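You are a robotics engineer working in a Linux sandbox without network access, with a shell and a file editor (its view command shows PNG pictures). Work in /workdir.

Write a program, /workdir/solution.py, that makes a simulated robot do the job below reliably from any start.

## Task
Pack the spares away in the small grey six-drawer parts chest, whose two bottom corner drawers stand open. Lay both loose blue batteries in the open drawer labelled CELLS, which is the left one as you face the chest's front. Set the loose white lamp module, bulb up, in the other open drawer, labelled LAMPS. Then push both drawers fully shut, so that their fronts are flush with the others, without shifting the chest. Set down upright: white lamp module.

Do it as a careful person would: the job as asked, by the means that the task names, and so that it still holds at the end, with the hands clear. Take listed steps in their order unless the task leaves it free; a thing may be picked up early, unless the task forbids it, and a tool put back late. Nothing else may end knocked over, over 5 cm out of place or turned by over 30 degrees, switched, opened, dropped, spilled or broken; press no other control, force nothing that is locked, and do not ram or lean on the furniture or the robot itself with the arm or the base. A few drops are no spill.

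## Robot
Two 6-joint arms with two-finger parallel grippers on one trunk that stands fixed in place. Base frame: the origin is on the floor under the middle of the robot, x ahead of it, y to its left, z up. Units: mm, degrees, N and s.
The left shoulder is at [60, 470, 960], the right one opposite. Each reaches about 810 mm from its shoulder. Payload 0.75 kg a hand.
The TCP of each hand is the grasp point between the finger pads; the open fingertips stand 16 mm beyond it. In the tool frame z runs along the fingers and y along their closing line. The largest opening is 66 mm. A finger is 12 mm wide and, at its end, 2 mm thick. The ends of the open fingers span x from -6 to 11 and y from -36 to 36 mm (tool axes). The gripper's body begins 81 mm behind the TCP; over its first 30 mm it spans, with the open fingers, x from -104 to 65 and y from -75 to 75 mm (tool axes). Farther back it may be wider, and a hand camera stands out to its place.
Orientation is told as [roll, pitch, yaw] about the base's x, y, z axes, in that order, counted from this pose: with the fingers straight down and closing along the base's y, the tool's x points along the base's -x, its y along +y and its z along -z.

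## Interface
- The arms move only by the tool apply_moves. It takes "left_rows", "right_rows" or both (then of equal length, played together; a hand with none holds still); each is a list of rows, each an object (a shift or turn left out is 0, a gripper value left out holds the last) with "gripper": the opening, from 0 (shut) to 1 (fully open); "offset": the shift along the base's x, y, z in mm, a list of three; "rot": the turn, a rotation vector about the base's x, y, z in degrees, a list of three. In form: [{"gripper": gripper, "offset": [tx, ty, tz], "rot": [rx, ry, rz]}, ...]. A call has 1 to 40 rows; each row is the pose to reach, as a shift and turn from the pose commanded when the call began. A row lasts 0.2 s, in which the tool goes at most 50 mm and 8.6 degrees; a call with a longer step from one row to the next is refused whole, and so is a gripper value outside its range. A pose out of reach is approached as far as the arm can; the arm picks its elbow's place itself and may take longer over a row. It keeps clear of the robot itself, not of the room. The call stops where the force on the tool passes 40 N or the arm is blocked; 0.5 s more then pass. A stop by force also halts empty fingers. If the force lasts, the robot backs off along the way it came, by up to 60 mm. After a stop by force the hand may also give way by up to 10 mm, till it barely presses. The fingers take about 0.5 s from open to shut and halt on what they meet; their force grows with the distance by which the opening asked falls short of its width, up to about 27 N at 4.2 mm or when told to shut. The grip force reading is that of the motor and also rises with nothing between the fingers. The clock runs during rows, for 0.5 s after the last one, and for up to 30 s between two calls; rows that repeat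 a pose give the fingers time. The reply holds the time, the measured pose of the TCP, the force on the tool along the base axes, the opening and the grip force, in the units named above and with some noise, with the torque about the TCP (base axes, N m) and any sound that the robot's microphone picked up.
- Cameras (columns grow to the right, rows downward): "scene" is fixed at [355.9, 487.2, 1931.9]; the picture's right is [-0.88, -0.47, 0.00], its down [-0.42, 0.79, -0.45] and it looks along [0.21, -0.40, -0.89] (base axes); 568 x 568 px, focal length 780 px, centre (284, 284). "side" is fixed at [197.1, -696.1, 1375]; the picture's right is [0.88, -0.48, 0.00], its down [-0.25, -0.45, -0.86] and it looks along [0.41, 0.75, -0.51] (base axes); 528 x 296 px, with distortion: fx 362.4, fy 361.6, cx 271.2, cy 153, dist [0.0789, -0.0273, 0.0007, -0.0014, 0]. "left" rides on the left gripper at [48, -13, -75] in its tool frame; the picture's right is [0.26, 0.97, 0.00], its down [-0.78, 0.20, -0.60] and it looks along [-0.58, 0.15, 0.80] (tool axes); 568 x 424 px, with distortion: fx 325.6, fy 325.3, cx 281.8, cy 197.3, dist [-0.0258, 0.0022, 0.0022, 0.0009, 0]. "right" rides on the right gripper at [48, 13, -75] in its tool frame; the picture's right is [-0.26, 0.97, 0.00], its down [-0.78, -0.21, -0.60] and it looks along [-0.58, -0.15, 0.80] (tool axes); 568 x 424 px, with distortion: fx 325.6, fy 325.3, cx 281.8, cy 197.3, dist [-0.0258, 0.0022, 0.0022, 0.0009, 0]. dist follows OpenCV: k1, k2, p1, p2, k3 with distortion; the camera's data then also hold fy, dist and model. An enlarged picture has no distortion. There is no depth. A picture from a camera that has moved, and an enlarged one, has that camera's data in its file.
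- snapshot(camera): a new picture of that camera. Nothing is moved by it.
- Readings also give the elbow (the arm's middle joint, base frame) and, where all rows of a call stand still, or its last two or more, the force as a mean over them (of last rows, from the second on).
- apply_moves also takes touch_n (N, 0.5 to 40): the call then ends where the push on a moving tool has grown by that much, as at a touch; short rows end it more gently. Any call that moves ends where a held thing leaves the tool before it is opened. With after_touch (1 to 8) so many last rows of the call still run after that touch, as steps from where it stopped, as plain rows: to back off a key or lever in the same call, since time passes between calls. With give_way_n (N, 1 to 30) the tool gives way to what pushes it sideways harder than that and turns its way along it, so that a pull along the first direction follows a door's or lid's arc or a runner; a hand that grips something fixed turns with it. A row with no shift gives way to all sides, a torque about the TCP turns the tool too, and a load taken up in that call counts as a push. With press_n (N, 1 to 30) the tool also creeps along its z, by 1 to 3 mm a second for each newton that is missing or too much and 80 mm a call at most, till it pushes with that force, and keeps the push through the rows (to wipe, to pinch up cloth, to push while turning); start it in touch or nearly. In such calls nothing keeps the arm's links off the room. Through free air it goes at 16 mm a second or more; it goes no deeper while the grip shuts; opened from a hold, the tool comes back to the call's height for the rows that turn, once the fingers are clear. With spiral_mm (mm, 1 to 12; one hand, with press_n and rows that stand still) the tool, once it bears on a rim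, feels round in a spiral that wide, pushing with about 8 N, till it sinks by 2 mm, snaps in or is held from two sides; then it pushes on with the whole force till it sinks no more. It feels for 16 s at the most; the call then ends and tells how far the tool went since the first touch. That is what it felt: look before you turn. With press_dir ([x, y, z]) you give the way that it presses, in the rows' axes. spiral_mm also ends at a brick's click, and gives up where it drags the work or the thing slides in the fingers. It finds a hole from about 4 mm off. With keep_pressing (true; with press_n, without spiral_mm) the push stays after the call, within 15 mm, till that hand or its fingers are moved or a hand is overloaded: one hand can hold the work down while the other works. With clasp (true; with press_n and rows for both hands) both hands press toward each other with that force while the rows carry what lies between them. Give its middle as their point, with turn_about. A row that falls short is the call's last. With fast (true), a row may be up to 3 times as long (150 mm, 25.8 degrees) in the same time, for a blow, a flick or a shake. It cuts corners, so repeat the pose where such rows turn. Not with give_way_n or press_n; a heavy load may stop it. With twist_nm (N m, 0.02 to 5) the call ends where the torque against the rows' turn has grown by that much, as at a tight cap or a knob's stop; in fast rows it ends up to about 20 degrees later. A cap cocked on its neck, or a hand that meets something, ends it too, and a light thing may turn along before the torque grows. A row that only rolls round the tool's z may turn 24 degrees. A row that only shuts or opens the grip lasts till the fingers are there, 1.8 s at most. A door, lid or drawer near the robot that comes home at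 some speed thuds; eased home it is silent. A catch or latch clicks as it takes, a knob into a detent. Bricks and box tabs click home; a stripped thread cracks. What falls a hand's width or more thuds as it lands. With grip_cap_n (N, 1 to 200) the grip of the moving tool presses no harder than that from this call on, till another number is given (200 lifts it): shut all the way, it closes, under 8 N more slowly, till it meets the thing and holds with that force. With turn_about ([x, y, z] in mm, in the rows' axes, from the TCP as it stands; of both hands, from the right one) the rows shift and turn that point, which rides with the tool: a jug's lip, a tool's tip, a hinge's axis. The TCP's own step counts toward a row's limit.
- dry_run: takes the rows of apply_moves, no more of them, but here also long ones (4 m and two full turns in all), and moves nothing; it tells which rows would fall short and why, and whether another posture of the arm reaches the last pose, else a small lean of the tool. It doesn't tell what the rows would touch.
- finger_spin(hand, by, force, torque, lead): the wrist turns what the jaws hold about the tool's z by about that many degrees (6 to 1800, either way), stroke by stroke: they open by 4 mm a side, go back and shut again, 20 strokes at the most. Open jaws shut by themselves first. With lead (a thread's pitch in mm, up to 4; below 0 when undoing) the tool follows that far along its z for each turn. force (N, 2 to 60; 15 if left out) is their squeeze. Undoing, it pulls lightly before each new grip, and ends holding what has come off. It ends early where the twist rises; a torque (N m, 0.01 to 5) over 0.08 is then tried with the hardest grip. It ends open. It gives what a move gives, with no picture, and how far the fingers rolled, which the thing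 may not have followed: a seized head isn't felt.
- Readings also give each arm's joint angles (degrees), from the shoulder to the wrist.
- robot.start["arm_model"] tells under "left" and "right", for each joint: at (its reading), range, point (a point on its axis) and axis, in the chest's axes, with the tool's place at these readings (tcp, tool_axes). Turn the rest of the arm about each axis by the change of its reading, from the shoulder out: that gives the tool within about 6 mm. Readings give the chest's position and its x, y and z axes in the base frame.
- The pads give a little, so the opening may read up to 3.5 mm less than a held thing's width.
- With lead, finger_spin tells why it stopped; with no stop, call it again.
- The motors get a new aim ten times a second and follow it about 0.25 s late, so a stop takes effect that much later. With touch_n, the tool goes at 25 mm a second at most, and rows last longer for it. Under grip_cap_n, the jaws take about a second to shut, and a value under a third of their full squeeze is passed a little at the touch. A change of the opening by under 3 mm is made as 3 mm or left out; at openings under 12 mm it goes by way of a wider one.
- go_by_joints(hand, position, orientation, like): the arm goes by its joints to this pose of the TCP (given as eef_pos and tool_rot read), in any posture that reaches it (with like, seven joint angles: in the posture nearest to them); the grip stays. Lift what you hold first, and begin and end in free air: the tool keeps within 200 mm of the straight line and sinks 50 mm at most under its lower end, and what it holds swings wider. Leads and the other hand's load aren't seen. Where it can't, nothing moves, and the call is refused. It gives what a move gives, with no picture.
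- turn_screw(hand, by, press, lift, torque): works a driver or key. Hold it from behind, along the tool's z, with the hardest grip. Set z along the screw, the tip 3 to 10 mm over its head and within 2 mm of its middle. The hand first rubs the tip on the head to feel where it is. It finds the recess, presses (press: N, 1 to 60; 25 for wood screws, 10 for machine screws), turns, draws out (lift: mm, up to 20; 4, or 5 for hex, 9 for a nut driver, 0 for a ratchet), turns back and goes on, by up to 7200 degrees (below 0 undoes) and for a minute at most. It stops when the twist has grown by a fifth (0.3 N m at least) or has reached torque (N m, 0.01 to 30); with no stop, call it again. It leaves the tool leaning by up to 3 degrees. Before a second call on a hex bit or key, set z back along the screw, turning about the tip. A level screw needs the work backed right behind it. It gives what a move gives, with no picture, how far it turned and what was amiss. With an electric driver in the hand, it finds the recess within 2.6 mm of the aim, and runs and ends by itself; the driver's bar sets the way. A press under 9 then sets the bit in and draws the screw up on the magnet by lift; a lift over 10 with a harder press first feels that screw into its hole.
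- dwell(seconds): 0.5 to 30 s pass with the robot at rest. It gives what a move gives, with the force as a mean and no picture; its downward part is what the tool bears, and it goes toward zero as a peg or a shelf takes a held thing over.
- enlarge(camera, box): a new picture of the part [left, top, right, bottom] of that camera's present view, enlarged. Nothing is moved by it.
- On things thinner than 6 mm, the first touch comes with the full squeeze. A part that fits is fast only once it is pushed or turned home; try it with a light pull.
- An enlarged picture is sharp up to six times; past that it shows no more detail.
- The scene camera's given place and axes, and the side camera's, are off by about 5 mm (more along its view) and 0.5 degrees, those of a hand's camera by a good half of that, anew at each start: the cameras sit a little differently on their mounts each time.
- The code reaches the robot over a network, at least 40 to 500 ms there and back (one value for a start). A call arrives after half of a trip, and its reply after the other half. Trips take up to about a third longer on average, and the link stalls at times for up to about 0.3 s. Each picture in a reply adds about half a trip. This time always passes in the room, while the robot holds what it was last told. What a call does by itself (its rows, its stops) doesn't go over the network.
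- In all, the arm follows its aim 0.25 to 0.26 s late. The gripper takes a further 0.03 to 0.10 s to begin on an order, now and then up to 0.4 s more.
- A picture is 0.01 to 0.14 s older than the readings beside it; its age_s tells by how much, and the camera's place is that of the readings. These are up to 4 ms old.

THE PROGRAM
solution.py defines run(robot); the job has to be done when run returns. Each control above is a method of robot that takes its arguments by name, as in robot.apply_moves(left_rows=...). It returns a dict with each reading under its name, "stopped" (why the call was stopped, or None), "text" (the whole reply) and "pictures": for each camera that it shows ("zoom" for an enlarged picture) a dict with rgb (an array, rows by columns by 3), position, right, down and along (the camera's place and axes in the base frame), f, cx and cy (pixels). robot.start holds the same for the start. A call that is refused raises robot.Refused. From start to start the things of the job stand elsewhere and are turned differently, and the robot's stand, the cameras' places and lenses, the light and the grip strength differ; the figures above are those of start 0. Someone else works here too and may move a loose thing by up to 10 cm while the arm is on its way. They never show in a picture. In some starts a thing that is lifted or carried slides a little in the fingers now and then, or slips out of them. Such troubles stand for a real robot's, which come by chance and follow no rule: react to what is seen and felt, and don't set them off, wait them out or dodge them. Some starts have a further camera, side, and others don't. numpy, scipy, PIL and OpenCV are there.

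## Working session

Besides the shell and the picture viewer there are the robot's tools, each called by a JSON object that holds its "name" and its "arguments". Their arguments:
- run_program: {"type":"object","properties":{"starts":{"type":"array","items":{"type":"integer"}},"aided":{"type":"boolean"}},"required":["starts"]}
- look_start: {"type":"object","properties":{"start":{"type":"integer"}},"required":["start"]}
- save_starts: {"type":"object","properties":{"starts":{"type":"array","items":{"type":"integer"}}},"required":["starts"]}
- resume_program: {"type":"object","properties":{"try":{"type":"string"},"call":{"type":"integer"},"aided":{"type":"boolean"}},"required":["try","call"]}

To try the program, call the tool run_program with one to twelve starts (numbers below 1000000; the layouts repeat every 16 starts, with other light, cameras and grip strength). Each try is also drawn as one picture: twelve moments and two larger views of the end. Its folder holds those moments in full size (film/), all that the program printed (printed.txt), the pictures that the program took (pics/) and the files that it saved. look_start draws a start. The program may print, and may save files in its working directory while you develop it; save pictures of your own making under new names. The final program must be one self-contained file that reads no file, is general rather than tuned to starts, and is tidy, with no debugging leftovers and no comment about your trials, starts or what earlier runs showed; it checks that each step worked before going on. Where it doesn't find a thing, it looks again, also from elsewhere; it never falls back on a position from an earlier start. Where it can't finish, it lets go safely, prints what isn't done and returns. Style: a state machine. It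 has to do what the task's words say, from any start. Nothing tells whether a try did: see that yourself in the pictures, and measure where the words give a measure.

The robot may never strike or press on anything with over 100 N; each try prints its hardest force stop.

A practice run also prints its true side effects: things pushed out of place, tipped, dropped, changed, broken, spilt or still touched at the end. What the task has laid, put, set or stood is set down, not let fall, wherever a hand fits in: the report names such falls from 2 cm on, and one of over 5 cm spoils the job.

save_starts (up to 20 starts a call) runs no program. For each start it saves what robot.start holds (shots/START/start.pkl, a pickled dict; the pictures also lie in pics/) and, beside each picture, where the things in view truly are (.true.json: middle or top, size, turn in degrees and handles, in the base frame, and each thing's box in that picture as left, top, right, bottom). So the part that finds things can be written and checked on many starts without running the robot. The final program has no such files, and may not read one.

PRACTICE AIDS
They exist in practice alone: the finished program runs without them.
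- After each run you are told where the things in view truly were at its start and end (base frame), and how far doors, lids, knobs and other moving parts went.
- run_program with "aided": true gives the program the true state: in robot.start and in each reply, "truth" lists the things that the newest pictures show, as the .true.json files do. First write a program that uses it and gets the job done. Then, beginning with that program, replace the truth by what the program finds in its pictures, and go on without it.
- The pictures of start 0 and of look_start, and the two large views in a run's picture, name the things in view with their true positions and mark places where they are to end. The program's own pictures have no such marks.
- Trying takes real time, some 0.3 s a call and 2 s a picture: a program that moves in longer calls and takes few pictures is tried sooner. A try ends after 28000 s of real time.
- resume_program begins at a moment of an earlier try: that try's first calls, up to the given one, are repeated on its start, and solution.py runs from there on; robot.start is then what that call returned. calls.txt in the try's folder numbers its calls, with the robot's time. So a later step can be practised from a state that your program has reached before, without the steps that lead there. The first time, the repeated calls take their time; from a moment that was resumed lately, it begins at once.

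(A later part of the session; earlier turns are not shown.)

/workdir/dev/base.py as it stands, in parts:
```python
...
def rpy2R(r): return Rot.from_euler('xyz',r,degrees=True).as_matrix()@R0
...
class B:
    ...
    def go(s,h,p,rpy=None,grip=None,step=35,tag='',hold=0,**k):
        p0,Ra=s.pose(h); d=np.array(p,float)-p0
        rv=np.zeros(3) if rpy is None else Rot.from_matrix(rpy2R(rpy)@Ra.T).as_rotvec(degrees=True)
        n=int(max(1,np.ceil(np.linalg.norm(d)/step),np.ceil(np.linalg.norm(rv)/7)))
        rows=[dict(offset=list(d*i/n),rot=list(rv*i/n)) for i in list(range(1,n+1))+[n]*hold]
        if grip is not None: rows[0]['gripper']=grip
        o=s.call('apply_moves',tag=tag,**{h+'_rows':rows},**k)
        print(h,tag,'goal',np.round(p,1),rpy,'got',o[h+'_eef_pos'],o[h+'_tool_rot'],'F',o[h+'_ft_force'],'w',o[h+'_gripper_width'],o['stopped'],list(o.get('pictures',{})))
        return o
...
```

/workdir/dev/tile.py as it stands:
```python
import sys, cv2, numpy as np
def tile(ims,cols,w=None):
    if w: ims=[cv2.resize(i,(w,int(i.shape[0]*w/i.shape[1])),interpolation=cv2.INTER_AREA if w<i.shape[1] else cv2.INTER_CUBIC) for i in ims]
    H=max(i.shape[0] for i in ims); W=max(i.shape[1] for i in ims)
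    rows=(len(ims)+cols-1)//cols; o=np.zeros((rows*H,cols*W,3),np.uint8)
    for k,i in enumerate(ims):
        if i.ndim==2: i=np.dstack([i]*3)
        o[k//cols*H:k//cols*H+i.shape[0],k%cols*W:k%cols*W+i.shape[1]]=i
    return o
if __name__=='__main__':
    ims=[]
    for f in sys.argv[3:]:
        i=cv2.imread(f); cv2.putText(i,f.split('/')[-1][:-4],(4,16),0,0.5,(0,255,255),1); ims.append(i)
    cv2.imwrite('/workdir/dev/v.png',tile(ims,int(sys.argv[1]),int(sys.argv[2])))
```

```bash
cd /workdir; R=runs/004_start11; ls $R/pics/*.png | xargs -n1 basename | tr '\n' ' '; echo; python3 - <<'E'
import pickle,numpy as np
L=pickle.load(open('/workdir/runs/004_start11/log.pkl','rb'))
prev=None;line=[]
for n,t,k,o in L:
    if n=='apply_moves':
        p=np.array(o['left_eef_pos'])
        if t=='step':
            d=k['left_rows'][0]['offset']; line.append(str(np.round(p-prev,1).tolist()).replace(' ',''))
            if len(line)==8: print(d,' '.join(line),'F',o['left_ft_force'],o['left_tool_rot']); line=[]
        prev=p
E
P=$R/pics; python3 dev/tile.py 3 0 $(ls $P/*zoom.png | head -6)
```

```text
000_left.png 000_right.png 000_scene.png 000_side.png 001_zoom.png 002_zoom.png 003_zoom.png 004_zoom.png 005_zoom.png 006_zoom.png 009_left.png 012_left.png 014_left.png 016_left.png 019_left.png 021_left.png 023_left.png 026_left.png 028_left.png 031_left.png 034_left.png 037_left.png 039_left.png 
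[0, 0, -4] [2.1,-0.8,-1.7] [1.0,-0.7,-1.8] [0.4,-0.1,-4.0] [0.1,0.1,-4.3] [-0.1,-0.1,-3.8] [0.0,0.0,-4.2] [0.0,0.0,-4.2] [0.0,-0.1,-3.7] F [4.7, -0.6, 5.9] [-0.9, -1.7, -0.2]
[0, 0, 4] [-0.7,0.3,-0.4] [-1.8,0.8,0.0] [-1.1,0.6,0.4] [0.5,-0.3,3.3] [-0.8,0.3,1.5] [0.6,-0.3,3.8] [0.5,0.0,3.1] [-0.8,0.2,1.7] F [-9.7, 5.4, -6.2] [-0.2, 0.0, -0.2]
[0, 0, -4] [0.7,-0.4,0.7] [1.5,-0.7,-1.1] [0.2,0.3,-3.3] [-0.3,0.1,-2.2] [0.9,-0.5,-0.4] [-0.2,0.3,-4.0] [0.5,-0.4,-1.2] [0.0,0.1,-2.9] F [3.5, -1.3, 5.6] [-0.9, -1.7, -0.2]
[-4, 0, 0] [-4.2,1.7,-8.3] [-5.3,0.4,-8.2] [-5.0,0.0,-6.9] [-4.1,0.8,0.0] [-4.3,-0.1,1.1] [-3.6,-0.1,0.1] [-4.3,-0.1,0.5] [-4.0,-0.2,-0.5] F [22.1, -9.5, -2.8] [0.1, 0.6, -0.2]
[4, 0, 0] [0.8,-0.5,1.7] [4.6,-0.8,6.0] [5.8,0.0,7.0] [4.9,-0.3,4.0] [3.7,-0.3,-0.3] [3.8,-0.3,0.3] [4.1,0.5,0.2] [4.2,-0.9,-0.7] F [-22.1, 9.0, -2.0] [-0.7, -1.4, -0.2]
[-4, 0, 0] [-1.7,1.1,-3.6] [-4.7,1.1,-7.4] [-4.7,1.3,-7.6] [-4.9,-0.2,-0.8] [-3.6,0.1,0.2] [-3.4,-0.6,0.7] [-4.2,-0.4,0.7] [-4.2,0.0,-0.8] F [22.5, -9.9, -2.0] [0.1, 0.6, -0.2]
[0, -4, 0] [-1.6,-3.2,0.0] [-0.6,-3.2,1.0] [0.4,-4.4,3.8] [1.1,-4.2,3.5] [0.1,-4.5,2.7] [1.2,-4.2,4.3] [0.1,-4.3,3.3] [-0.4,-3.6,0.2] F [-19.1, 11.0, -0.9] [-0.7, -1.3, -0.2]
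[0, 4, 0] [0.8,1.0,0.1] [-0.4,3.9,-3.4] [0.0,4.3,-3.2] [-0.9,4.4,-3.1] [-0.5,4.4,-3.4] [0.1,4.0,-2.4] [-0.7,4.3,-2.6] [-0.1,3.8,0.3] F [20.7, -10.2, -3.1] [0.2, 0.5, -0.2]
[0, -4, 0] [-0.6,-1.3,0.2] [-0.7,-3.1,1.1] [1.9,-4.9,4.6] [-0.4,-4.6,2.8] [0.9,-4.0,3.4] [0.2,-4.4,3.0] [0.5,-4.0,3.3] [0.7,-4.2,-0.6] F [-18.4, 10.5, -2.0] [-0.7, -1.3, -0.2]
```

View /workdir/dev/v.png

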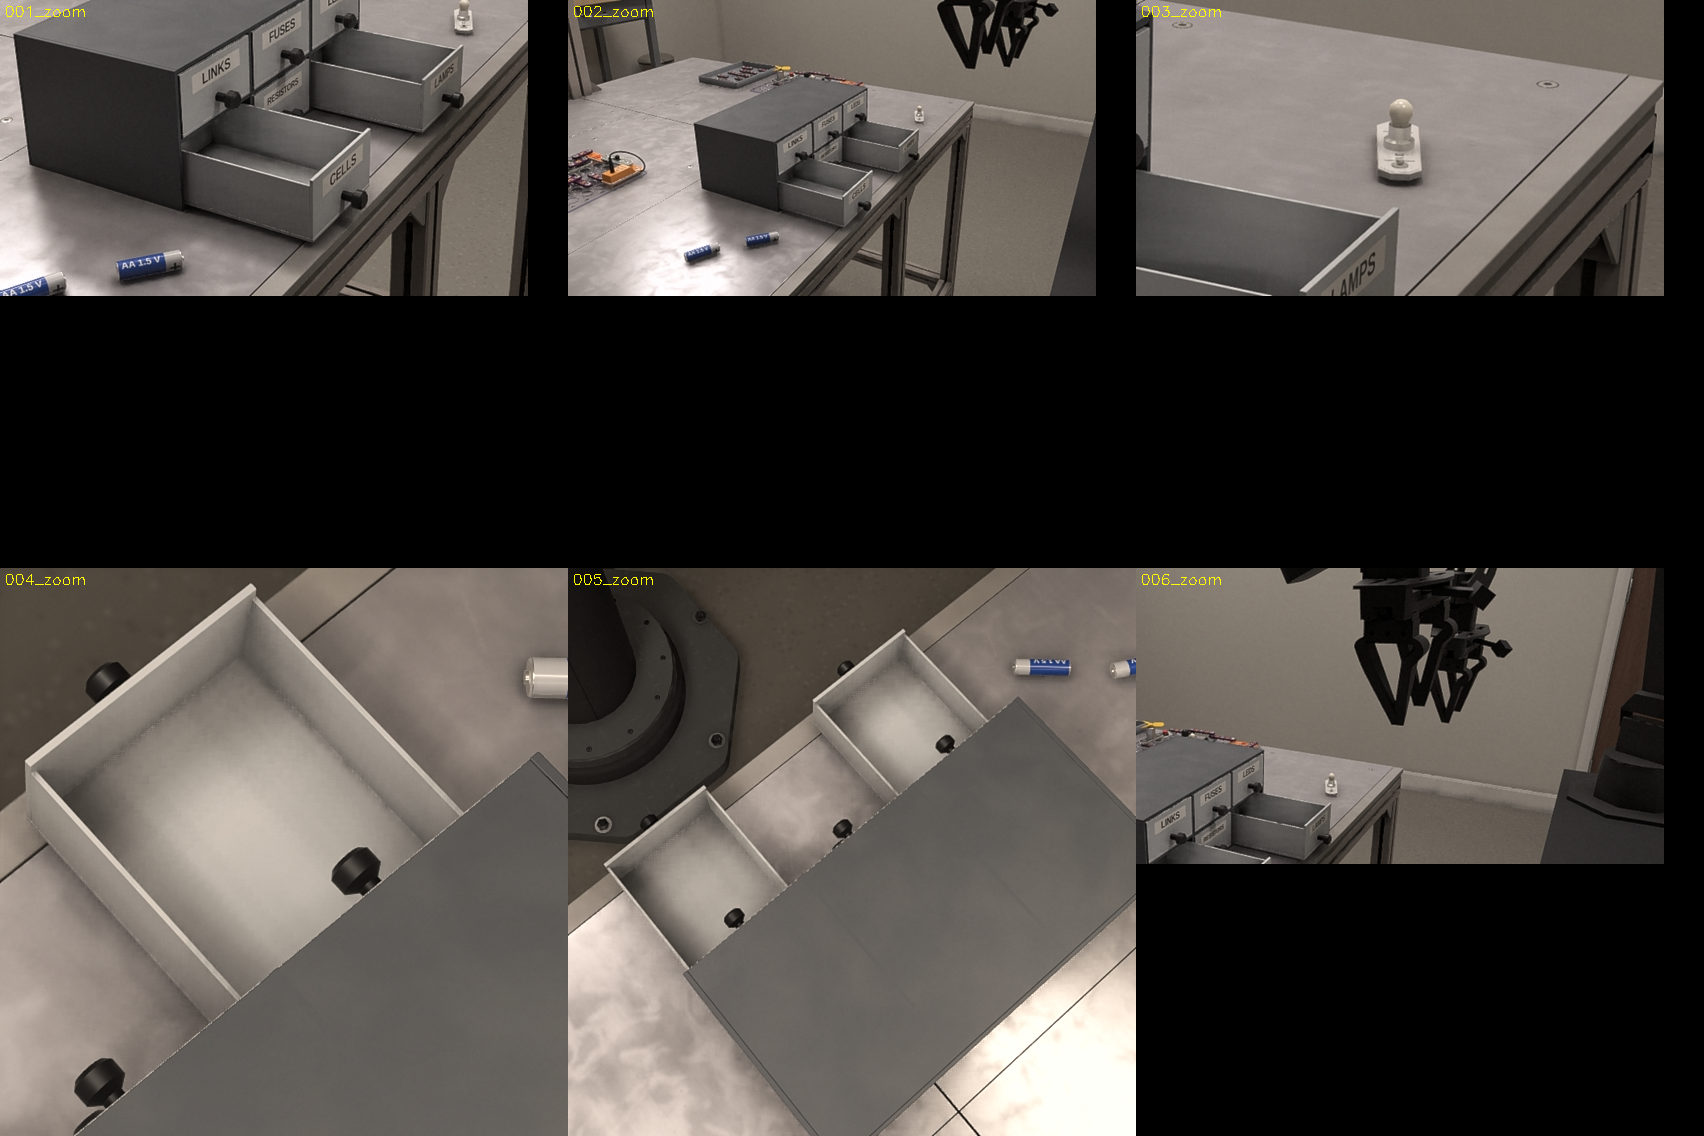

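```bash
cd /workdir; P=runs/004_start11/pics; python3 dev/tile.py 4 480 $(ls $P/*left.png | sed '1d;12d')
```

```text
(no output)
```

View /workdir/dev/v.png

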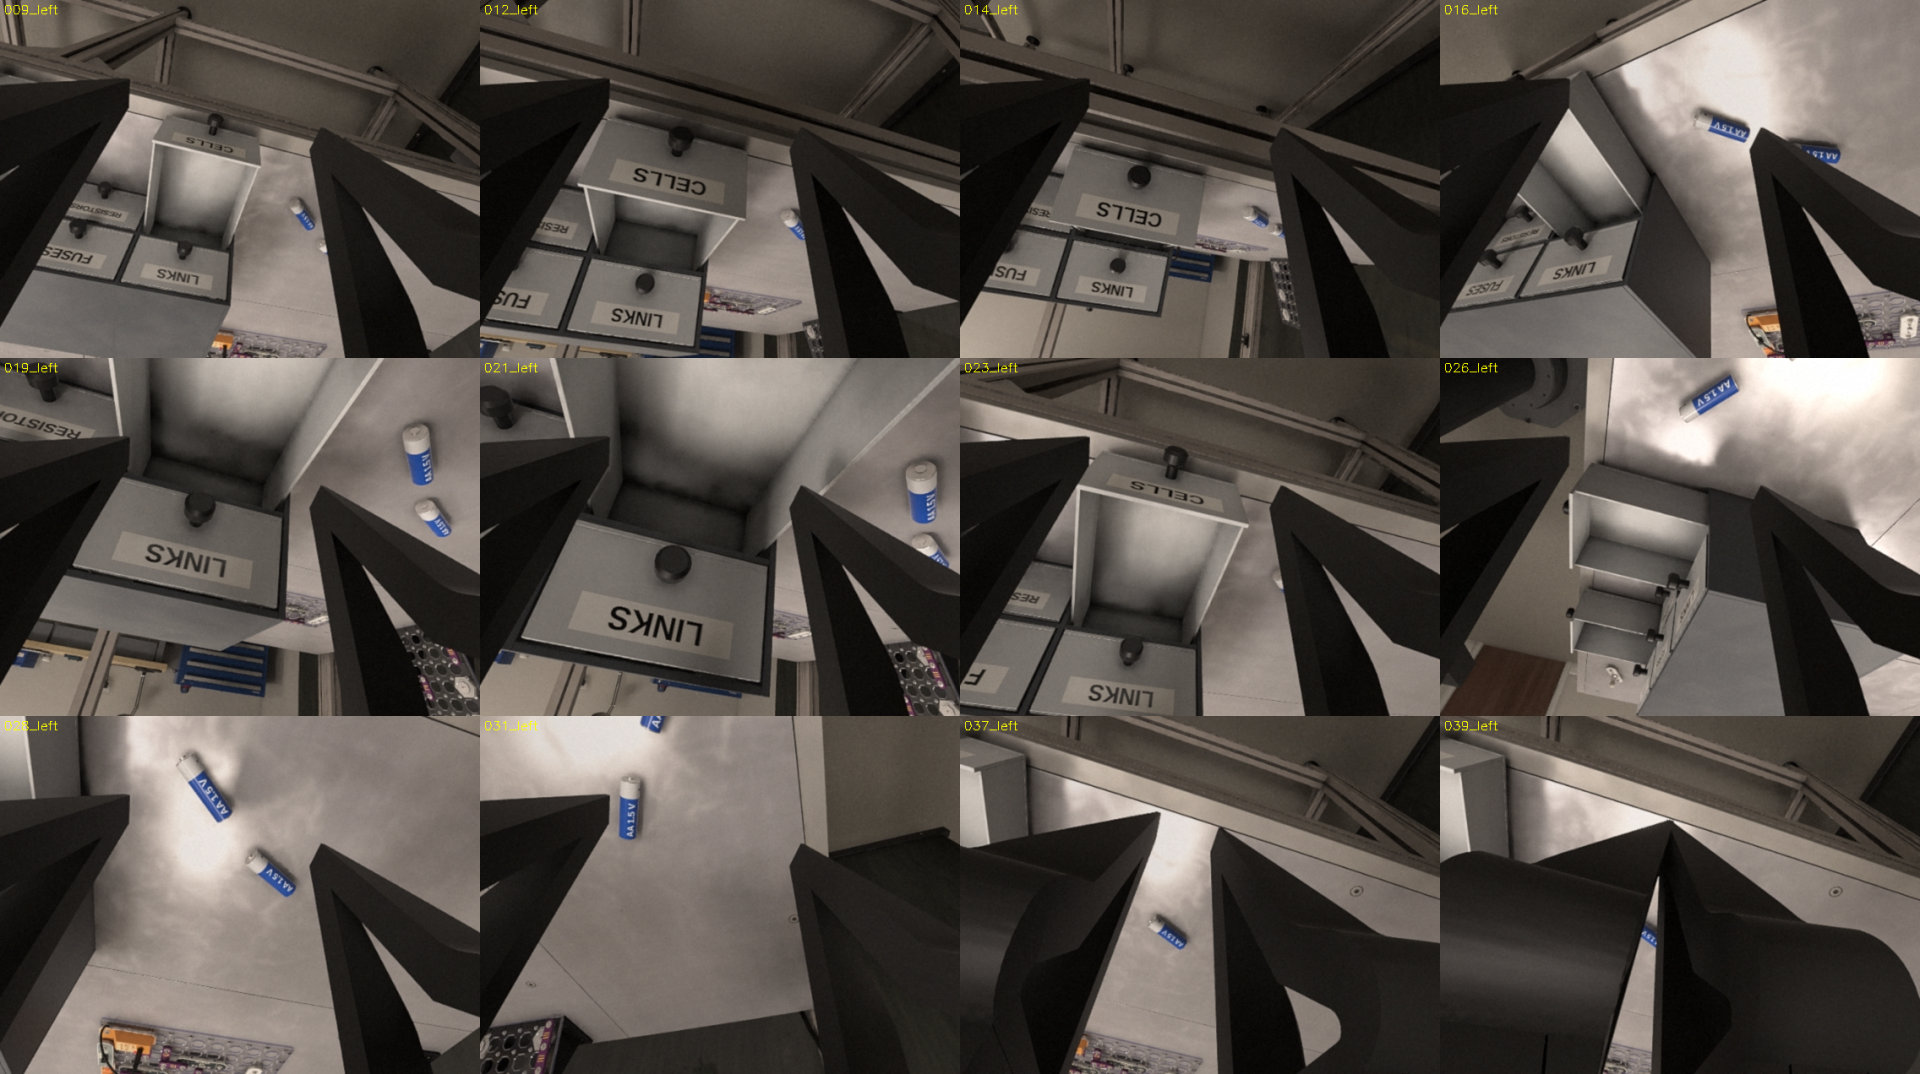

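```bash
cd /workdir; cat > dev/kin.py <<'E'
import numpy as np
from scipy.spatial.transform import Rotation as Rot
J=[0,1,3,4,5,6]
class Kin:
    def __init__(s,m,base):
        s.at=np.array(m['at'])[J]; s.pt=np.array(m['point'])[J]+base; s.ax=np.array(m['axis'])[J]
        s.ax/=np.linalg.norm(s.ax,axis=1)[:,None]
        s.tcp=np.array(m['tcp'])+base; s.R=Rot.from_matrix(np.array(m['tool_axes']).T).as_matrix()
    def fk(s,q):
        R=np.eye(3);t=np.zeros(3);A=[];P=[]
        for a,p,d in zip(s.ax,s.pt,np.radians(q-s.at)):
            A.append(R@a);P.append(R@p+t)
            r=Rot.from_rotvec(a*d).as_matrix(); t=t+R@(p-r@p); R=R@r
        p=R@s.tcp+t; A=np.array(A)
        return p,R@s.R,np.vstack([np.cross(A,p-np.array(P)).T*np.pi/180,A.T])
    def ik(s,p,R,q):
        q=np.array(q,float)
        for i in range(30):
            p0,R0,Jm=s.fk(q); e=np.r_[p-p0,Rot.from_matrix(R@R0.T).as_rotvec(degrees=True)]
            d=np.linalg.solve(Jm,e); q+=d*min(1,15/max(1e-9,abs(d).max()))
            if abs(d).max()<1e-4: break
        return q
E
cat > dev/an1.py <<'E'
import sys; sys.path.insert(0,'/workdir/dev')
from base import *; from kin import *
np.set_printoptions(precision=2,suppress=True,linewidth=160)
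st=pickle.load(open('shots/11/start.pkl','rb'))
L=pickle.load(open('/workdir/runs/004_start11/log.pkl','rb'))
K=Kin(st['arm_model']['left'],np.array(st['chest position']))
p=np.array(st['left_eef_pos']);R=rpy2R(st['left_tool_rot']); qp=K.at
i=0
for n,t,k,o in L:
    if n=='apply_moves' and 'left_rows' in k:
        r=k['left_rows'][-1]; p=p+r.get('offset',[0,0,0]); R=Rot.from_rotvec(r.get('rot',[0,0,0]),degrees=True).as_matrix()@R
        qm=np.array(o['left_joint angles'])[J]; qq=K.ik(np.array(o['left_eef_pos']),rpy2R(o['left_tool_rot']),qm); qc=K.ik(p,R,qm)
        i+=1
        if t!='step': print('dq',(qq-qp).round(0),'cmd-meas',qc-qq,'fkerr',np.linalg.norm(K.fk(qm)[0]-o['left_eef_pos']).round(1))
        elif 24<=i<=58: print(k['left_rows'][0]['offset'],'dq',(qq-qp),'cmd-meas',qc-qq)
        qp=qq
E
python3 dev/an1.py
```

```text
dq [ -3.  23. -12.   0. -12.  -3.] cmd-meas [-0.04  0.97 -1.48 -0.15  0.24  0.06] fkerr 0.3
dq [  6.  -2.  27. -19. -35.  15.] cmd-meas [ 0.29 -1.1  -0.2  -0.66 -0.29  0.78] fkerr 0.7
dq [ 10.  -1.  18. -32. -14.  38.] cmd-meas [ 0.09 -0.3  -0.56 -0.17 -0.06 -0.16] fkerr 0.3
dq [ -37.    3.  -37.   52.   40. -114.] cmd-meas [ 0.33  0.59 -0.83 -0.76 -0.24  0.33] fkerr 0.5
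dq [ 16.  12. -10. -20. -19.  62.] cmd-meas [ 0.29  1.64 -3.02 -0.68  1.35  0.5 ] fkerr 0.5
dq [ 0.  2.  2. -1. -6.  3.] cmd-meas [ 0.28  1.33 -1.8  -0.51  1.11  0.46] fkerr 0.3
dq [ 1. -2. -8. 19. 30. -7.] cmd-meas [ 0.09 -1.37 -2.21  0.34  1.35 -0.14] fkerr 0.6
dq [ -21.    4.  -18.    3.   13. -110.] cmd-meas [ 0.14 -1.06  1.89 -0.66 -2.33 -0.37] fkerr 0.6
dq [ 1. -1. 11. -3. -9. 89.] cmd-meas [ 0.43 -1.27 -1.35 -0.58  0.74  0.55] fkerr 0.3
dq [-3. -5.  6. -1. -2. 57.] cmd-meas [-0.25 -1.6  -1.    0.19  0.63  0.36] fkerr 0.3
dq [  2. -23.  36.   4. -13. -57.] cmd-meas [ 0.48 -1.41 -0.03 -0.45 -0.28  0.38] fkerr 0.1
dq [ 0. -0.  0. -0. -0.  0.] cmd-meas [ 0.31 -1.09 -0.47 -0.34  0.12  0.3 ] fkerr 0.3
dq [-0. -0.  0.  0. -0. -0.] cmd-meas [ 0.33 -1.04 -0.56 -0.53  0.23  0.37] fkerr 0.4
dq [-0.  0. -0. -0.  0.  0.] cmd-meas [ 0.34 -1.07 -0.48 -0.51 -0.04  0.36] fkerr 0.2
dq [  2.  26. -33.  -2.   5.   1.] cmd-meas [ 0.28  1.27 -2.33 -0.73  0.78  0.53] fkerr 0.4
[0, 0, 4] dq [-0.03 -0.01  0.09  0.08  0.1  -0.04] cmd-meas [ 0.27  0.8  -1.51 -0.76  0.88  0.49]
[0, 0, 4] dq [ 0.03  0.01 -0.03 -0.08  0.6   0.05] cmd-meas [ 0.25  0.6  -1.91 -0.68  0.9   0.44]
[0, 0, 4] dq [-0.02 -0.06  0.03  0.03  0.35 -0.02] cmd-meas [ 0.27  0.48 -2.38 -0.71  1.18  0.45]
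[0, 0, 4] dq [ 0.03  0.1  -0.82 -0.05  0.86  0.04] cmd-meas [ 0.24  0.21 -2.02 -0.66  0.96  0.41]
[0, 0, 4] dq [-0.01 -0.01 -0.28  0.03  0.6  -0.01] cmd-meas [ 0.25  0.06 -2.23 -0.68  1.    0.41]
[0, 0, 4] dq [ 0.02 -0.08 -0.58 -0.04  0.58  0.03] cmd-meas [ 0.23 -0.   -2.14 -0.64  1.07  0.38]
[0, 0, 4] dq [-0.04  0.07 -0.72  0.04  0.75 -0.04] cmd-meas [ 0.27 -0.21 -1.94 -0.68  0.98  0.41]
[0, 0, 4] dq [ 0.    0.   -0.34  0.03  0.65  0.  ] cmd-meas [ 0.26 -0.34 -2.14 -0.71  0.99  0.4 ]
[0, 0, -4] dq [ 0.04  0.01 -0.16 -0.08 -0.04  0.05] cmd-meas [ 0.22 -0.23 -1.44 -0.63  0.37  0.36]
[0, 0, -4] dq [-0.02 -0.05  0.31  0.08 -0.83 -0.04] cmd-meas [ 0.25 -0.04 -1.23 -0.7   0.55  0.41]
[0, 0, -4] dq [-0.02  0.07  0.51 -0.04 -0.67 -0.02] cmd-meas [ 0.27  0.04 -1.24 -0.67  0.57  0.43]
[0, 0, -4] dq [-0.02 -0.1   0.61  0.05 -0.64 -0.03] cmd-meas [ 0.29  0.3  -1.37 -0.72  0.57  0.46]
[0, 0, -4] dq [ 0.02  0.    0.08 -0.03 -0.4   0.02] cmd-meas [ 0.27  0.47 -0.99 -0.69  0.34  0.45]
[0, 0, -4] dq [-0.01  0.03  0.72 -0.04 -0.84 -0.  ] cmd-meas [ 0.27  0.62 -1.27 -0.65  0.56  0.45]
[0, 0, -4] dq [ 0.01  0.02  0.2   0.01 -0.44  0.01] cmd-meas [ 0.26  0.79 -1.04 -0.67  0.38  0.45]
[0, 0, -4] dq [-0.01 -0.06  0.67  0.01 -0.84 -0.02] cmd-meas [ 0.27  1.04 -1.3  -0.68  0.61  0.48]
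[-4, 0, 0] dq [ 0.03  0.1   1.43 -0.05 -0.63  0.05] cmd-meas [ 0.41  0.04 -1.06 -0.64  0.48  0.61]
[-4, 0, 0] dq [ 0.17  0.    1.6   0.05 -0.75  0.16] cmd-meas [ 0.42 -0.84 -1.05 -0.69  0.51  0.63]
[-4, 0, 0] dq [ 0.21  0.    1.36  0.01 -0.61  0.21] cmd-meas [ 0.38 -1.7  -0.86 -0.71  0.41  0.61]
[-4, 0, 0] dq [ 0.1  -0.91  1.68  0.   -0.77  0.1 ] cmd-meas [ 0.46 -1.62 -1.02 -0.72  0.5   0.7 ]
[-4, 0, 0] dq [ 0.2  -0.92  1.48  0.   -0.56  0.2 ] cmd-meas [ 0.44 -1.51 -1.02 -0.73  0.39  0.69]
[-4, 0, 0] dq [ 0.19 -0.77  1.39 -0.04 -0.71  0.2 ] cmd-meas [ 0.43 -1.54 -0.97 -0.69  0.46  0.68]
[-4, 0, 0] dq [ 0.21 -0.85  1.45  0.   -0.6   0.21] cmd-meas [ 0.41 -1.48 -1.02 -0.7   0.44  0.67]
[-4, 0, 0] dq [ 0.19 -0.63  1.25  0.05 -0.53  0.17] cmd-meas [ 0.41 -1.61 -0.9  -0.76  0.37  0.69]
[4, 0, 0] dq [ 0.03  0.01 -0.35 -0.04  0.26  0.04] cmd-meas [ 0.19 -0.85 -1.91 -0.71  0.72  0.45]
[4, 0, 0] dq [-0.13 -0.03 -1.15 -0.02  0.42 -0.12] cmd-meas [ 0.13 -0.04 -2.16 -0.68  0.92  0.37]
[4, 0, 0] dq [-0.28 -0.   -1.39  0.04  0.5  -0.29] cmd-meas [ 0.23  0.75 -2.21 -0.7   1.06  0.48]
[4, 0, 0] dq [-0.18  0.51 -1.71 -0.03  0.89 -0.17] cmd-meas [ 0.23  1.06 -1.97 -0.67  0.83  0.46]
[4, 0, 0] dq [-0.12  0.72 -1.25 -0.04  0.44 -0.11] cmd-meas [ 0.17  1.16 -2.24 -0.62  1.08  0.38]
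[4, 0, 0] dq [-0.16  0.87 -1.64  0.05  0.86 -0.17] cmd-meas [ 0.14  1.15 -2.16 -0.66  0.92  0.36]
[4, 0, 0] dq [-0.23  0.81 -1.52  0.01  0.71 -0.23] cmd-meas [ 0.2   1.22 -2.25 -0.66  0.94  0.41]
[4, 0, 0] dq [-0.08  0.96 -1.63 -0.04  0.57 -0.07] cmd-meas [ 0.1   1.16 -2.29 -0.61  1.13  0.29]
[-4, 0, 0] dq [-0.06  0.06  0.59  0.07 -0.24 -0.07] cmd-meas [ 0.34  0.2  -1.22 -0.69  0.61  0.55]
[-4, 0, 0] dq [ 0.11  0.05  1.36 -0.05 -0.52  0.13] cmd-meas [ 0.4  -0.73 -0.97 -0.65  0.4   0.61]
[-4, 0, 0] dq [ 0.07 -0.02  1.54  0.01 -0.76  0.07] cmd-meas [ 0.5  -1.57 -0.94 -0.67  0.45  0.72]
```

```bash
cd /workdir; cat > dev/vis0.py <<'E'
import numpy as np, cv2
from scipy.spatial.transform import Rotation as Rot
def unit(v): v=np.asarray(v,float); return v/np.maximum(np.linalg.norm(v,axis=-1,keepdims=True),1e-12)
class View:
    def __init__(s,p):
        s.p=np.array(p['position'],float); s.R=Rot.from_matrix(np.array([p['right'],p['down'],p['along']]).T).as_matrix()
        s.f=np.array([p['f'],p.get('fy',p['f'])]); s.c=np.array([p['cx'],p['cy']])-0.5; s.dist=p.get('dist')
        s.rgb=p['rgb']; s.h,s.w=s.rgb.shape[:2]
        s.img=np.log(cv2.GaussianBlur(s.rgb.astype(np.float32),(0,0),0.7)+20)
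        s.mask=np.ones((s.h,s.w),bool)
    def proj(s,X):
        Y=(np.asarray(X,float)-s.p)@s.R; z=np.maximum(Y[...,2],1); x=Y[...,0]/z; y=Y[...,1]/z
        if s.dist is not None:
            k1,k2,p1,p2,k3=s.dist; r=np.minimum(x*x+y*y,3); g=1+k1*r+k2*r*r
            x,y=x*g+2*p1*x*y+p2*(r+2*x*x), y*g+p1*(r+2*y*y)+2*p2*x*y
        return np.stack([x,y],-1)*s.f+s.c
    def ray(s,uv):
        uv=np.asarray(uv,float); q=(uv-s.c)/s.f
        for i in range(6):
            d=np.concatenate([q,np.ones(q.shape[:-1]+(1,))],-1)@s.R.T
            q=q+(uv-s.proj(s.p+100*d))/s.f
        return unit(np.concatenate([q,np.ones(q.shape[:-1]+(1,))],-1)@s.R.T)
    def hit(s,uv,axis,val):
        d=s.ray(uv); return s.p+d*((val-s.p[axis])/d[...,axis])[...,None]
def hidden(X,eye,boxes,eps=0.15):
    d=eye-X; d=np.where(abs(d)<1e-9,1e-9,d); out=np.zeros(len(X),bool)
    for lo,hi in boxes:
        a=(np.array(lo)+eps-X)/d; b=(np.array(hi)-eps-X)/d
        t0=np.minimum(a,b).max(1); t1=np.maximum(a,b).min(1); out|=(t1>np.maximum(t0,0))&(t0<1)
    return out
def probe(v,uv,n,pol,r):
    st=np.arange(-r-1.5,r+1.51,0.5); t=n[:,::-1]*[1,-1]; prof=0
    for k in (-1.5,0,1.5):
        q=(uv[:,None]+st[None,:,None]*n[:,None]+k*t[:,None]).astype(np.float32)
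        prof=prof+cv2.remap(v.img,q[...,0],q[...,1],cv2.INTER_LINEAR,borderMode=cv2.BORDER_REPLICATE)/3
    g=(prof[:,2:]-prof[:,:-2]).mean(2); g=np.where(pol[:,None]==0,abs(g),g*pol[:,None]); st=st[2:-2]
    c=g[:,1:-1]; pk=(c>=g[:,:-2])&(c>g[:,2:])&(c>0.012)
    sc=np.where(pk,c/(c+0.04)*np.exp(-0.5*(st/r)**2*2),0); i=sc.argmax(1); j=np.arange(len(uv))
    a,b,cc=g[j,i],g[j,i+1],g[j,i+2]
    return st[i]+0.25*(a-cc)/np.minimum(a-2*b+cc,-1e-6), np.where(sc[j,i]>0,b/(np.abs(b)+0.02),0)
E
cat > dev/show.py <<'E'
import sys; sys.path.insert(0,'/workdir/dev')
import pickle, numpy as np, cv2
from tile import tile
def pics(run):
    L=pickle.load(open(f'/workdir/runs/{run}/log.pkl','rb')); out=[]; last=None
    for n,t,k,o in L:
        if 'left_eef_pos' in o: last=o
        for c,p in o.get('pictures',{}).items(): out.append((k.get('camera'),p,last,t))
    return out
def big(rgb,k=2,gam=0.7): return cv2.resize((255*(rgb[:,:,::-1]/255.)**gam).astype(np.uint8),None,fx=k,fy=k,interpolation=cv2.INTER_CUBIC)
def grid(im,k,step=50):
    for x in range(0,im.shape[1]//k,step): cv2.line(im,(x*k,0),(x*k,8),(0,255,255),1); cv2.putText(im,str(x),(x*k+2,20),0,0.4,(0,255,255),1)
    for y in range(0,im.shape[0]//k,step): cv2.line(im,(0,y*k),(8,y*k),(0,255,255),1); cv2.putText(im,str(y),(10,y*k+4),0,0.4,(0,255,255),1)
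    return im
E
python3 - <<'E'
import sys; sys.path.insert(0,'/workdir/dev')
from show import *
P=pics('004_start11')
cv2.imwrite('/workdir/dev/v.png',tile([big(P[7][1]['rgb']),big(P[12][1]['rgb'])],2))
E
```

```text
(no output)
```

View /workdir/dev/v.png

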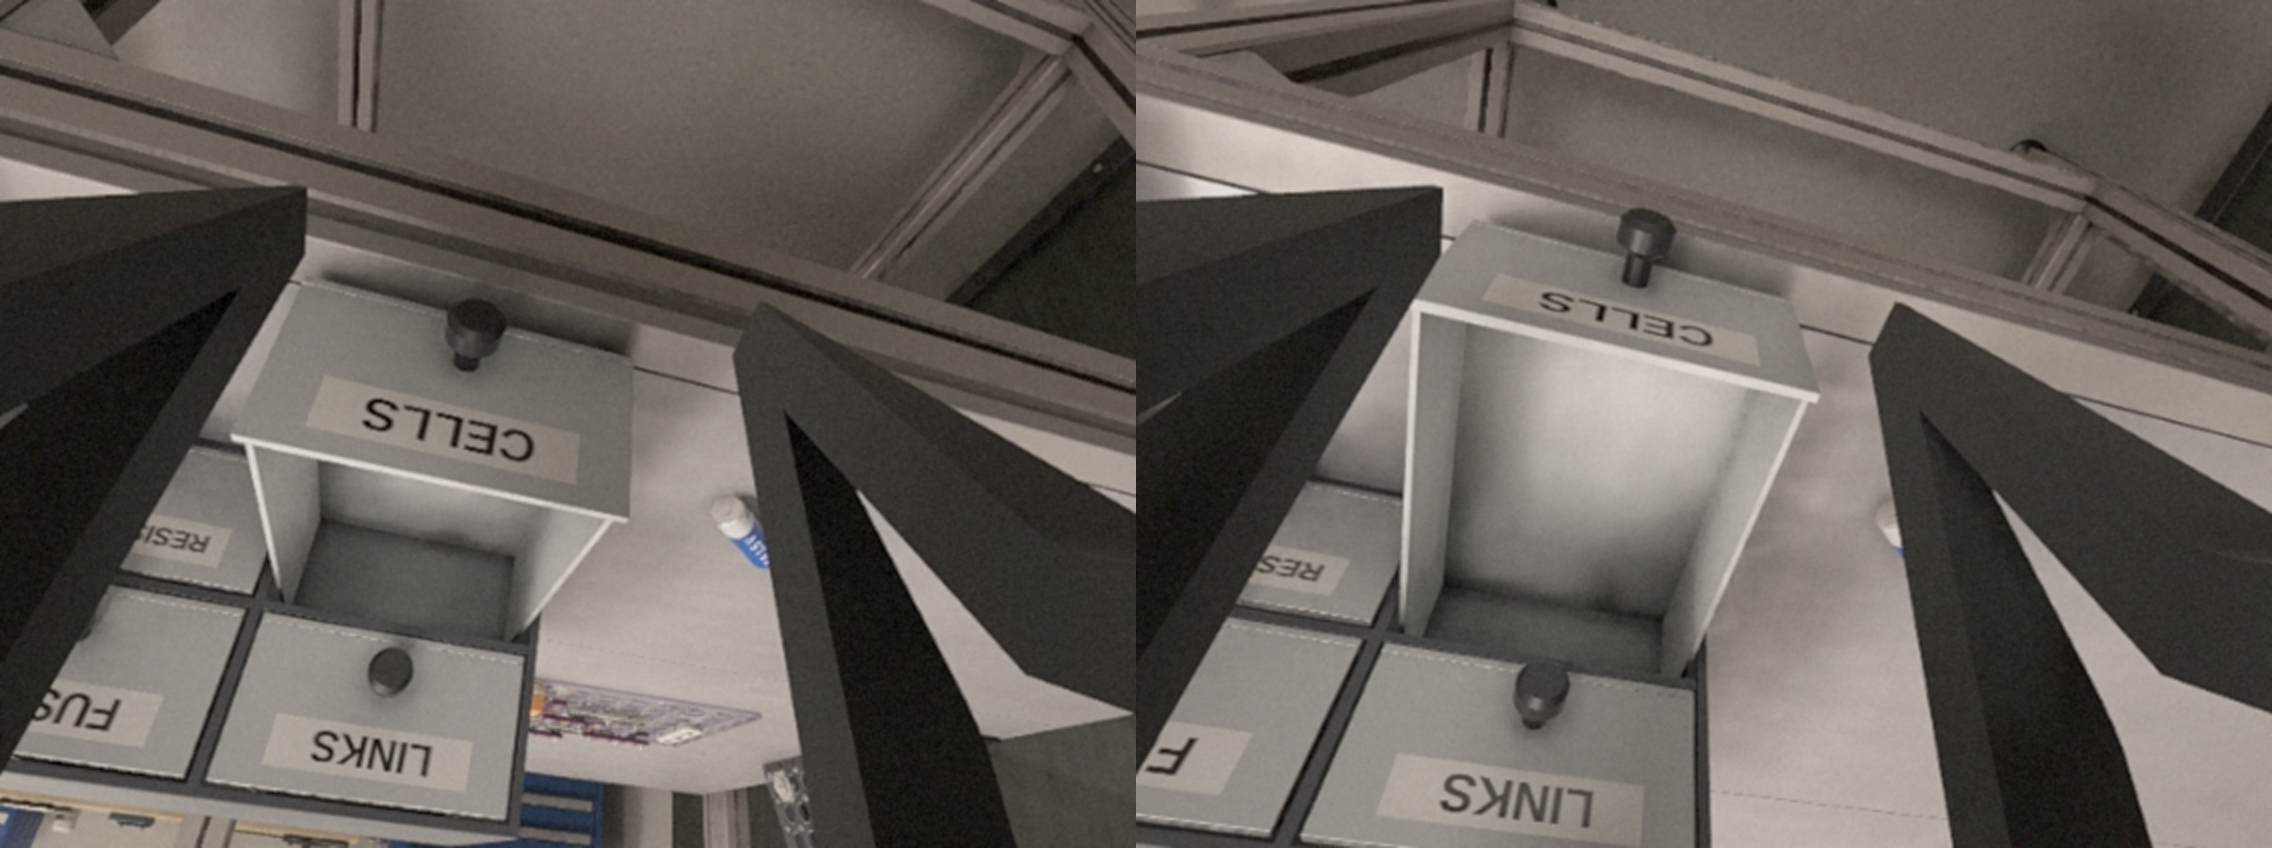

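```bash
cd /workdir; cat > dev/dim1.py <<'E'
import sys; sys.path.insert(0,'/workdir/dev')
from show import *; from vis0 import *
from scipy.optimize import least_squares
np.set_printoptions(precision=2,suppress=True,linewidth=160)
P=pics('004_start11'); O=np.array([605,0,800.])
names='w zb zt lw l0 l1 kx kz ww wz'.split(); d0=[51,5,61,35,35,52,20,22,48,52]
def pts(d):
    w,zb,zt,lw,l0,l1,kx,kz,ww,wz=d
    A=[([-120,108-w,zt],(232,436)),([-120,108+w,zt],(628,520)),([-120,108-w,zb],(302,282)),([-120,108+w,zb],(633,357)),
    ([0,108-w,zb+62],(264,613)),([0,108+w,zb+62],(525,655)),([0,108-w,zt+62],(205,781)),([0,108+w,zt+62],(507,820)),([0,164,128],(516,836)),
    ([0,108-lw,l0+62],(274,714)),([0,108+lw,l0+62],(473,741)),([0,108-lw,l1+62],(261,765)),([0,108+lw,l1+62],(467,791)),
    ([-120,108-lw,l0],(321,376)),([-120,108+lw,l0],(579,433)),([-120,108-lw,l1],(303,427)),([-120,108+lw,l1],(577,482)),
    ([-kx,108,kz+62],(391,668)),([-120-kx,108,kz],(476,316)),([0,w,zb+62],(245,610)),([0,w,zt+62],(185,778)),([0,108-ww,wz],(283,598)),([0,108+ww,wz],(517,636))]
    B=[([-120,108-w,zt],(276,302)),([-120,108+w,zt],(682,394)),([-120,108-w,zb],(338,221)),([-120,108+w,zb],(650,299)),
    ([0,108-w,zb+62],(248,645)),([0,108+w,zb+62],(560,689)),([0,108-w,zt+62],(165,840)),([0,108-lw,l0+62],(258,756)),([0,108+lw,l0+62],(507,787)),([0,108-lw,l1+62],(240,815)),
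    ([-120,108-lw,l0],(361,275)),([-120,108+lw,l0],(618,334)),([-120,108-lw,l1],(346,302)),([-120,108+lw,l1],(624,367)),([-kx,108,kz+62],(406,681)),([-120-kx,108,kz],(512,219)),([0,108-ww,wz],(266,632)),([0,108+ww,wz],(548,674))]
    return A,B
V=[View(P[7][1]),View(P[12][1])]; T=[np.array(P[i][2]['left_eef_pos']) for i in (7,12)]
def res(x):
    r=[]
    for k,(v,L) in enumerate(zip(V,pts(x[12:]))):
        X=np.array([a for a,b in L])+O; u=(np.array([b for a,b in L])+.5)/2-.5
        X=Rot.from_rotvec(x[6*k+3:6*k+6],degrees=True).inv().apply(X-T[k]-x[6*k:6*k+3])+T[k]
        r.append((v.proj(X)-u).ravel())
    return np.concatenate(r)
s=least_squares(res,np.r_[np.zeros(12),d0]); print(s.x[:12].reshape(2,6),dict(zip(names,s.x[12:].round(1).tolist())),np.std(s.fun))
E
python3 dev/dim1.py
```

```text
[[ 1.99 11.52 -4.17 -1.45  2.14  1.9 ]
 [ 2.17  6.52 -0.76 -1.98  2.74  1.12]] {'w': 50.5, 'zb': 5.3, 'zt': 61.2, 'lw': 35.5, 'l0': 38.3, 'l1': 54.1, 'kx': 19.9, 'kz': 22.3, 'ww': 46.9, 'wz': 61.0} 0.8138145146736255
```

```bash
cd /workdir; cat > dev/dim2.py <<'E'
import sys; sys.path.insert(0,'/workdir/dev')
from show import *; from vis0 import *
from scipy.optimize import least_squares
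np.set_printoptions(precision=2,suppress=True,linewidth=160)
names='w zb zt pt lw l0 l1 kx kz kr wo wi wz proud back floor'.split(); d0=np.array([51,5,61,3,35.5,38.3,54,20,22,8,48.5,46.5,58,0,160,8])
def model(d):
    w,zb,zt,pt,lw,l0,l1,kx,kz,kr,wo,wi,wz,pr,back,fl=d
    X=[];T=[];Li=[];boxes=[]
    def line(a,b,light=(0,0,0),n=14):
        a=np.array(a,float);b=np.array(b,float)
        for t in np.linspace(.06,.94,n): X.append(a+t*(b-a));T.append(unit(b-a));Li.append(light)
    def rect(x,y0,y1,z0,z1,s=1):
        line((x,y0,z0),(x,y1,z0),(0,0,s));line((x,y0,z1),(x,y1,z1),(0,0,-s));line((x,y0,z0),(x,y0,z1),(0,s,0),8);line((x,y1,z0),(x,y1,z1),(0,-s,0),8)
    for x in (0,170):
        line((x,-164,128),(x,164,128),n=30)
        for y in (-164,164): line((x,y,0),(x,y,128))
    for y in (-164,164): line((0,y,128),(170,y,128))
    boxes+=[((0,-164,62),(170,164,128)),((0,-56,0),(170,56,62)),((0,160,0),(170,164,62)),((0,-164,0),(170,-160,62)),((166,-164,0),(170,164,62))]
    for y in (-108,0,108):
        for z in (0,62):
            op=z==0 and y!=0; x=-pr-120*op
            rect(x,y-w,y+w,z+zb,z+zt,0 if op else 1); rect(x,y-lw,y+lw,z+l0,z+l1,0)
            for a in np.linspace(0,2*np.pi,12,endpoint=False):
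                X.append((x-kx+2,y+kr*np.cos(a),z+kz+kr*np.sin(a)));T.append((0,-np.sin(a),np.cos(a)));Li.append((0,np.cos(a),np.sin(a)))
            if op:
                line((x+pt,y-w,zt),(x+pt,y+w,zt),(-1,0,0)); boxes.append(((x,y-w,zb),(x+pt,y+w,zt)))
                for s in (-1,1):
                    line((x+pt,y+s*wo,wz),(0,y+s*wo,wz),(0,-s,0)); line((x+pt,y+s*wi,wz),(0,y+s*wi,wz),(0,s,0))
                    boxes.append(((x,min(y+s*wo,y+s*wi),5),(x+back,max(y+s*wo,y+s*wi),wz)))
    return np.array(X),np.array(T),np.array(Li,float),boxes
P=pics('004_start11'); Q=pics('002_start10')
S=[(P[i],605) for i in (0,3,4,6,7,8,9,10,11,12,13)]+[(Q[2],655)]
V=[View(p[1]) for p,_ in S]
piv=[np.array(p[2]['left_eef_pos']) if p[0]=='left' else np.array([600,0,850.]) for p,_ in S]
O=[np.array([x,0,800.]) for _,x in S]
def place(k,x,X): return Rot.from_rotvec(x[3:],degrees=True).inv().apply(X+O[k]-piv[k]-x[:3])+piv[k]
def match(k,x,d,r):
    v=V[k];X,T,Li,bx=model(d)
    eye=Rot.from_rotvec(x[3:],degrees=True).apply(v.p-piv[k])+piv[k]+x[:3]-O[k]
    uv=v.proj(place(k,x,X)); t=unit(v.proj(place(k,x,X+T))-uv); n=t[:,::-1]*[1,-1]
    pol=np.sign(np.round(((v.proj(place(k,x,X+Li))-uv)*n).sum(1),6))
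    ok=~hidden(X,eye,bx)&(uv>3).all(1)&(uv<[v.w-4,v.h-4]).all(1)
    if S[k][0][0]=='left':
        dark=cv2.dilate(cv2.morphologyEx((cv2.blur(v.rgb.max(2),(3,3))<52).astype(np.uint8),cv2.MORPH_OPEN,np.ones((15,15))),np.ones((9,9)))
        i=np.clip(uv.astype(int),0,[v.w-1,v.h-1]); ok&=dark[i[:,1],i[:,0]]==0
    idx=np.nonzero(ok)[0]; off,w=probe(v,uv[idx],n[idx],pol[idx],r)
    return idx,uv[idx]+off[:,None]*n[idx],n[idx],w,off,uv[idx]
def fit(k,x,d,rs):
    X=model(d)[0]; hand=S[k][0][0]=='left'; sig=np.array([8,8,8,4,4,4] if hand else [15,15,15,.5,.5,.5])
    for r in rs:
        idx,u,n,w,off,_=match(k,x,d,r)
        x=least_squares(lambda x:np.r_[w*((V[k].proj(place(k,x,X[idx]))-u)*n).sum(1)/(r/4),x/sig],x,loss='cauchy',max_nfev=8).x
    idx,u,n,w,off,_=match(k,x,d,2)
    return x,(w*(abs(off)<1)).sum(),len(idx)
rng=np.random.default_rng(0); xs=[]
for k in range(len(S)):
    hand=S[k][0][0]=='left'
    c=[fit(k,np.array([2,8,-2,-1.7,2.4,1.5])+rng.normal(0,1,6)*[3,3,3,1,1,1] if hand else np.r_[rng.normal(0,8,3),0,0,0],d0,[16,10,6,4,3,2]) for j in range(10)]
    b=max(c,key=lambda c:c[1]); xs.append(b[0])
d=d0.copy()
for r in (3,3,2,2,1.5):
    M=[match(k,xs[k],d,r) for k in range(len(S))]
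    def res(z):
        X=model(z[:len(d0)])[0]; xx=z[len(d0):].reshape(-1,6)
        return np.concatenate([w*((V[k].proj(place(k,xx[k],X[idx]))-u)*n).sum(1)/.4 for k,(idx,u,n,w,_,_) in enumerate(M)]+[(z[:len(d0)]-d0)/5,(xx/10).ravel()])
    z=least_squares(res,np.r_[d,np.ravel(xs)],loss='cauchy',max_nfev=6).x; d=z[:len(d0)]; xs=list(z[len(d0):].reshape(-1,6))
print(dict(zip(names,d.round(2).tolist())))
ims=[]
for k in range(len(S)):
    idx,u,n,w,off,uv=match(k,xs[k],d,2); print(k,S[k][0][0],xs[k],len(idx),round((w*(abs(off)<1)).mean(),2),S[k][0][2]['left_joint angles'] if S[k][0][0]=='left' else '')
    im=big(V[k].rgb,1)
    for p,o,ww in zip(uv,off,w): cv2.circle(im,tuple(np.round(p).astype(int)),1,(0,255,0) if ww>0 and abs(o)<1 else (0,0,255),-1)
    ims.append(im)
cv2.imwrite('dev/v.png',tile(ims[:2]+ims[3:10],3))
E
time python3 dev/dim2.py
```

```text
{'w': 50.67, 'zb': 5.53, 'zt': 61.56, 'pt': 3.02, 'lw': 35.1, 'l0': 38.36, 'l1': 54.53, 'kx': 20.03, 'kz': 22.76, 'kr': 7.55, 'wo': 50.64, 'wi': 48.42, 'wz': 55.37, 'proud': 1.46, 'back': 160.0, 'floor': 8.0}
0 side [-1.87 -1.55 -5.84 -0.17  0.19 -0.09] 727 0.77 
1 scene [ 2.42 -1.28 -4.52 -0.24  0.15  0.18] 173 0.69 
2 scene [ 2.41 -1.08 -5.09 -0.33  0.25  0.2 ] 378 0.73 
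3 left [ 0.08  6.81 -3.12 -2.49  1.98  0.56] 450 0.76 [46.8, 27.9, 0.0, 61.6, 0.2, 90.9, 46.7]
4 left [ 1.61 11.59 -4.45 -1.79  2.08  1.94] 358 0.81 [52.7, 26.2, 0.0, 88.5, -18.9, 55.8, 61.9]
5 left [ 3.46 17.13 -6.35 -0.79  1.87  2.72] 297 0.84 [63.1, 24.8, 0.0, 106.9, -50.7, 42.2, 100.2]
6 left [ 3.69  3.6  -2.51 -3.24  1.    1.22] 312 0.72 [26.3, 28.2, 0.0, 69.5, 1.6, 82.5, -13.8]
7 left [ 3.25 11.2  -4.88 -2.41  1.96  1.1 ] 171 0.8 [42.4, 40.3, 0.0, 59.4, -18.7, 63.1, 48.0]
8 left [ 3.23 12.23 -4.74 -2.32  1.66  1.32] 140 0.85 [42.5, 42.8, 0.0, 61.7, -20.0, 57.5, 50.7]
9 left [ 1.1   7.64 -2.73 -2.6   1.97  0.94] 292 0.81 [43.0, 40.9, 0.0, 54.0, -0.8, 87.8, 43.3]
10 left [ 4.99 -0.31 -2.2  -3.55  0.94  0.23] 629 0.54 [22.3, 45.5, 0.0, 35.9, 2.6, 101.3, -67.2]
11 scene [ 0.09 16.21 -1.15  0.55  0.29  0.59] 853 0.72 
real	0m39.892s
user	0m42.305s
sys	0m0.238s
```

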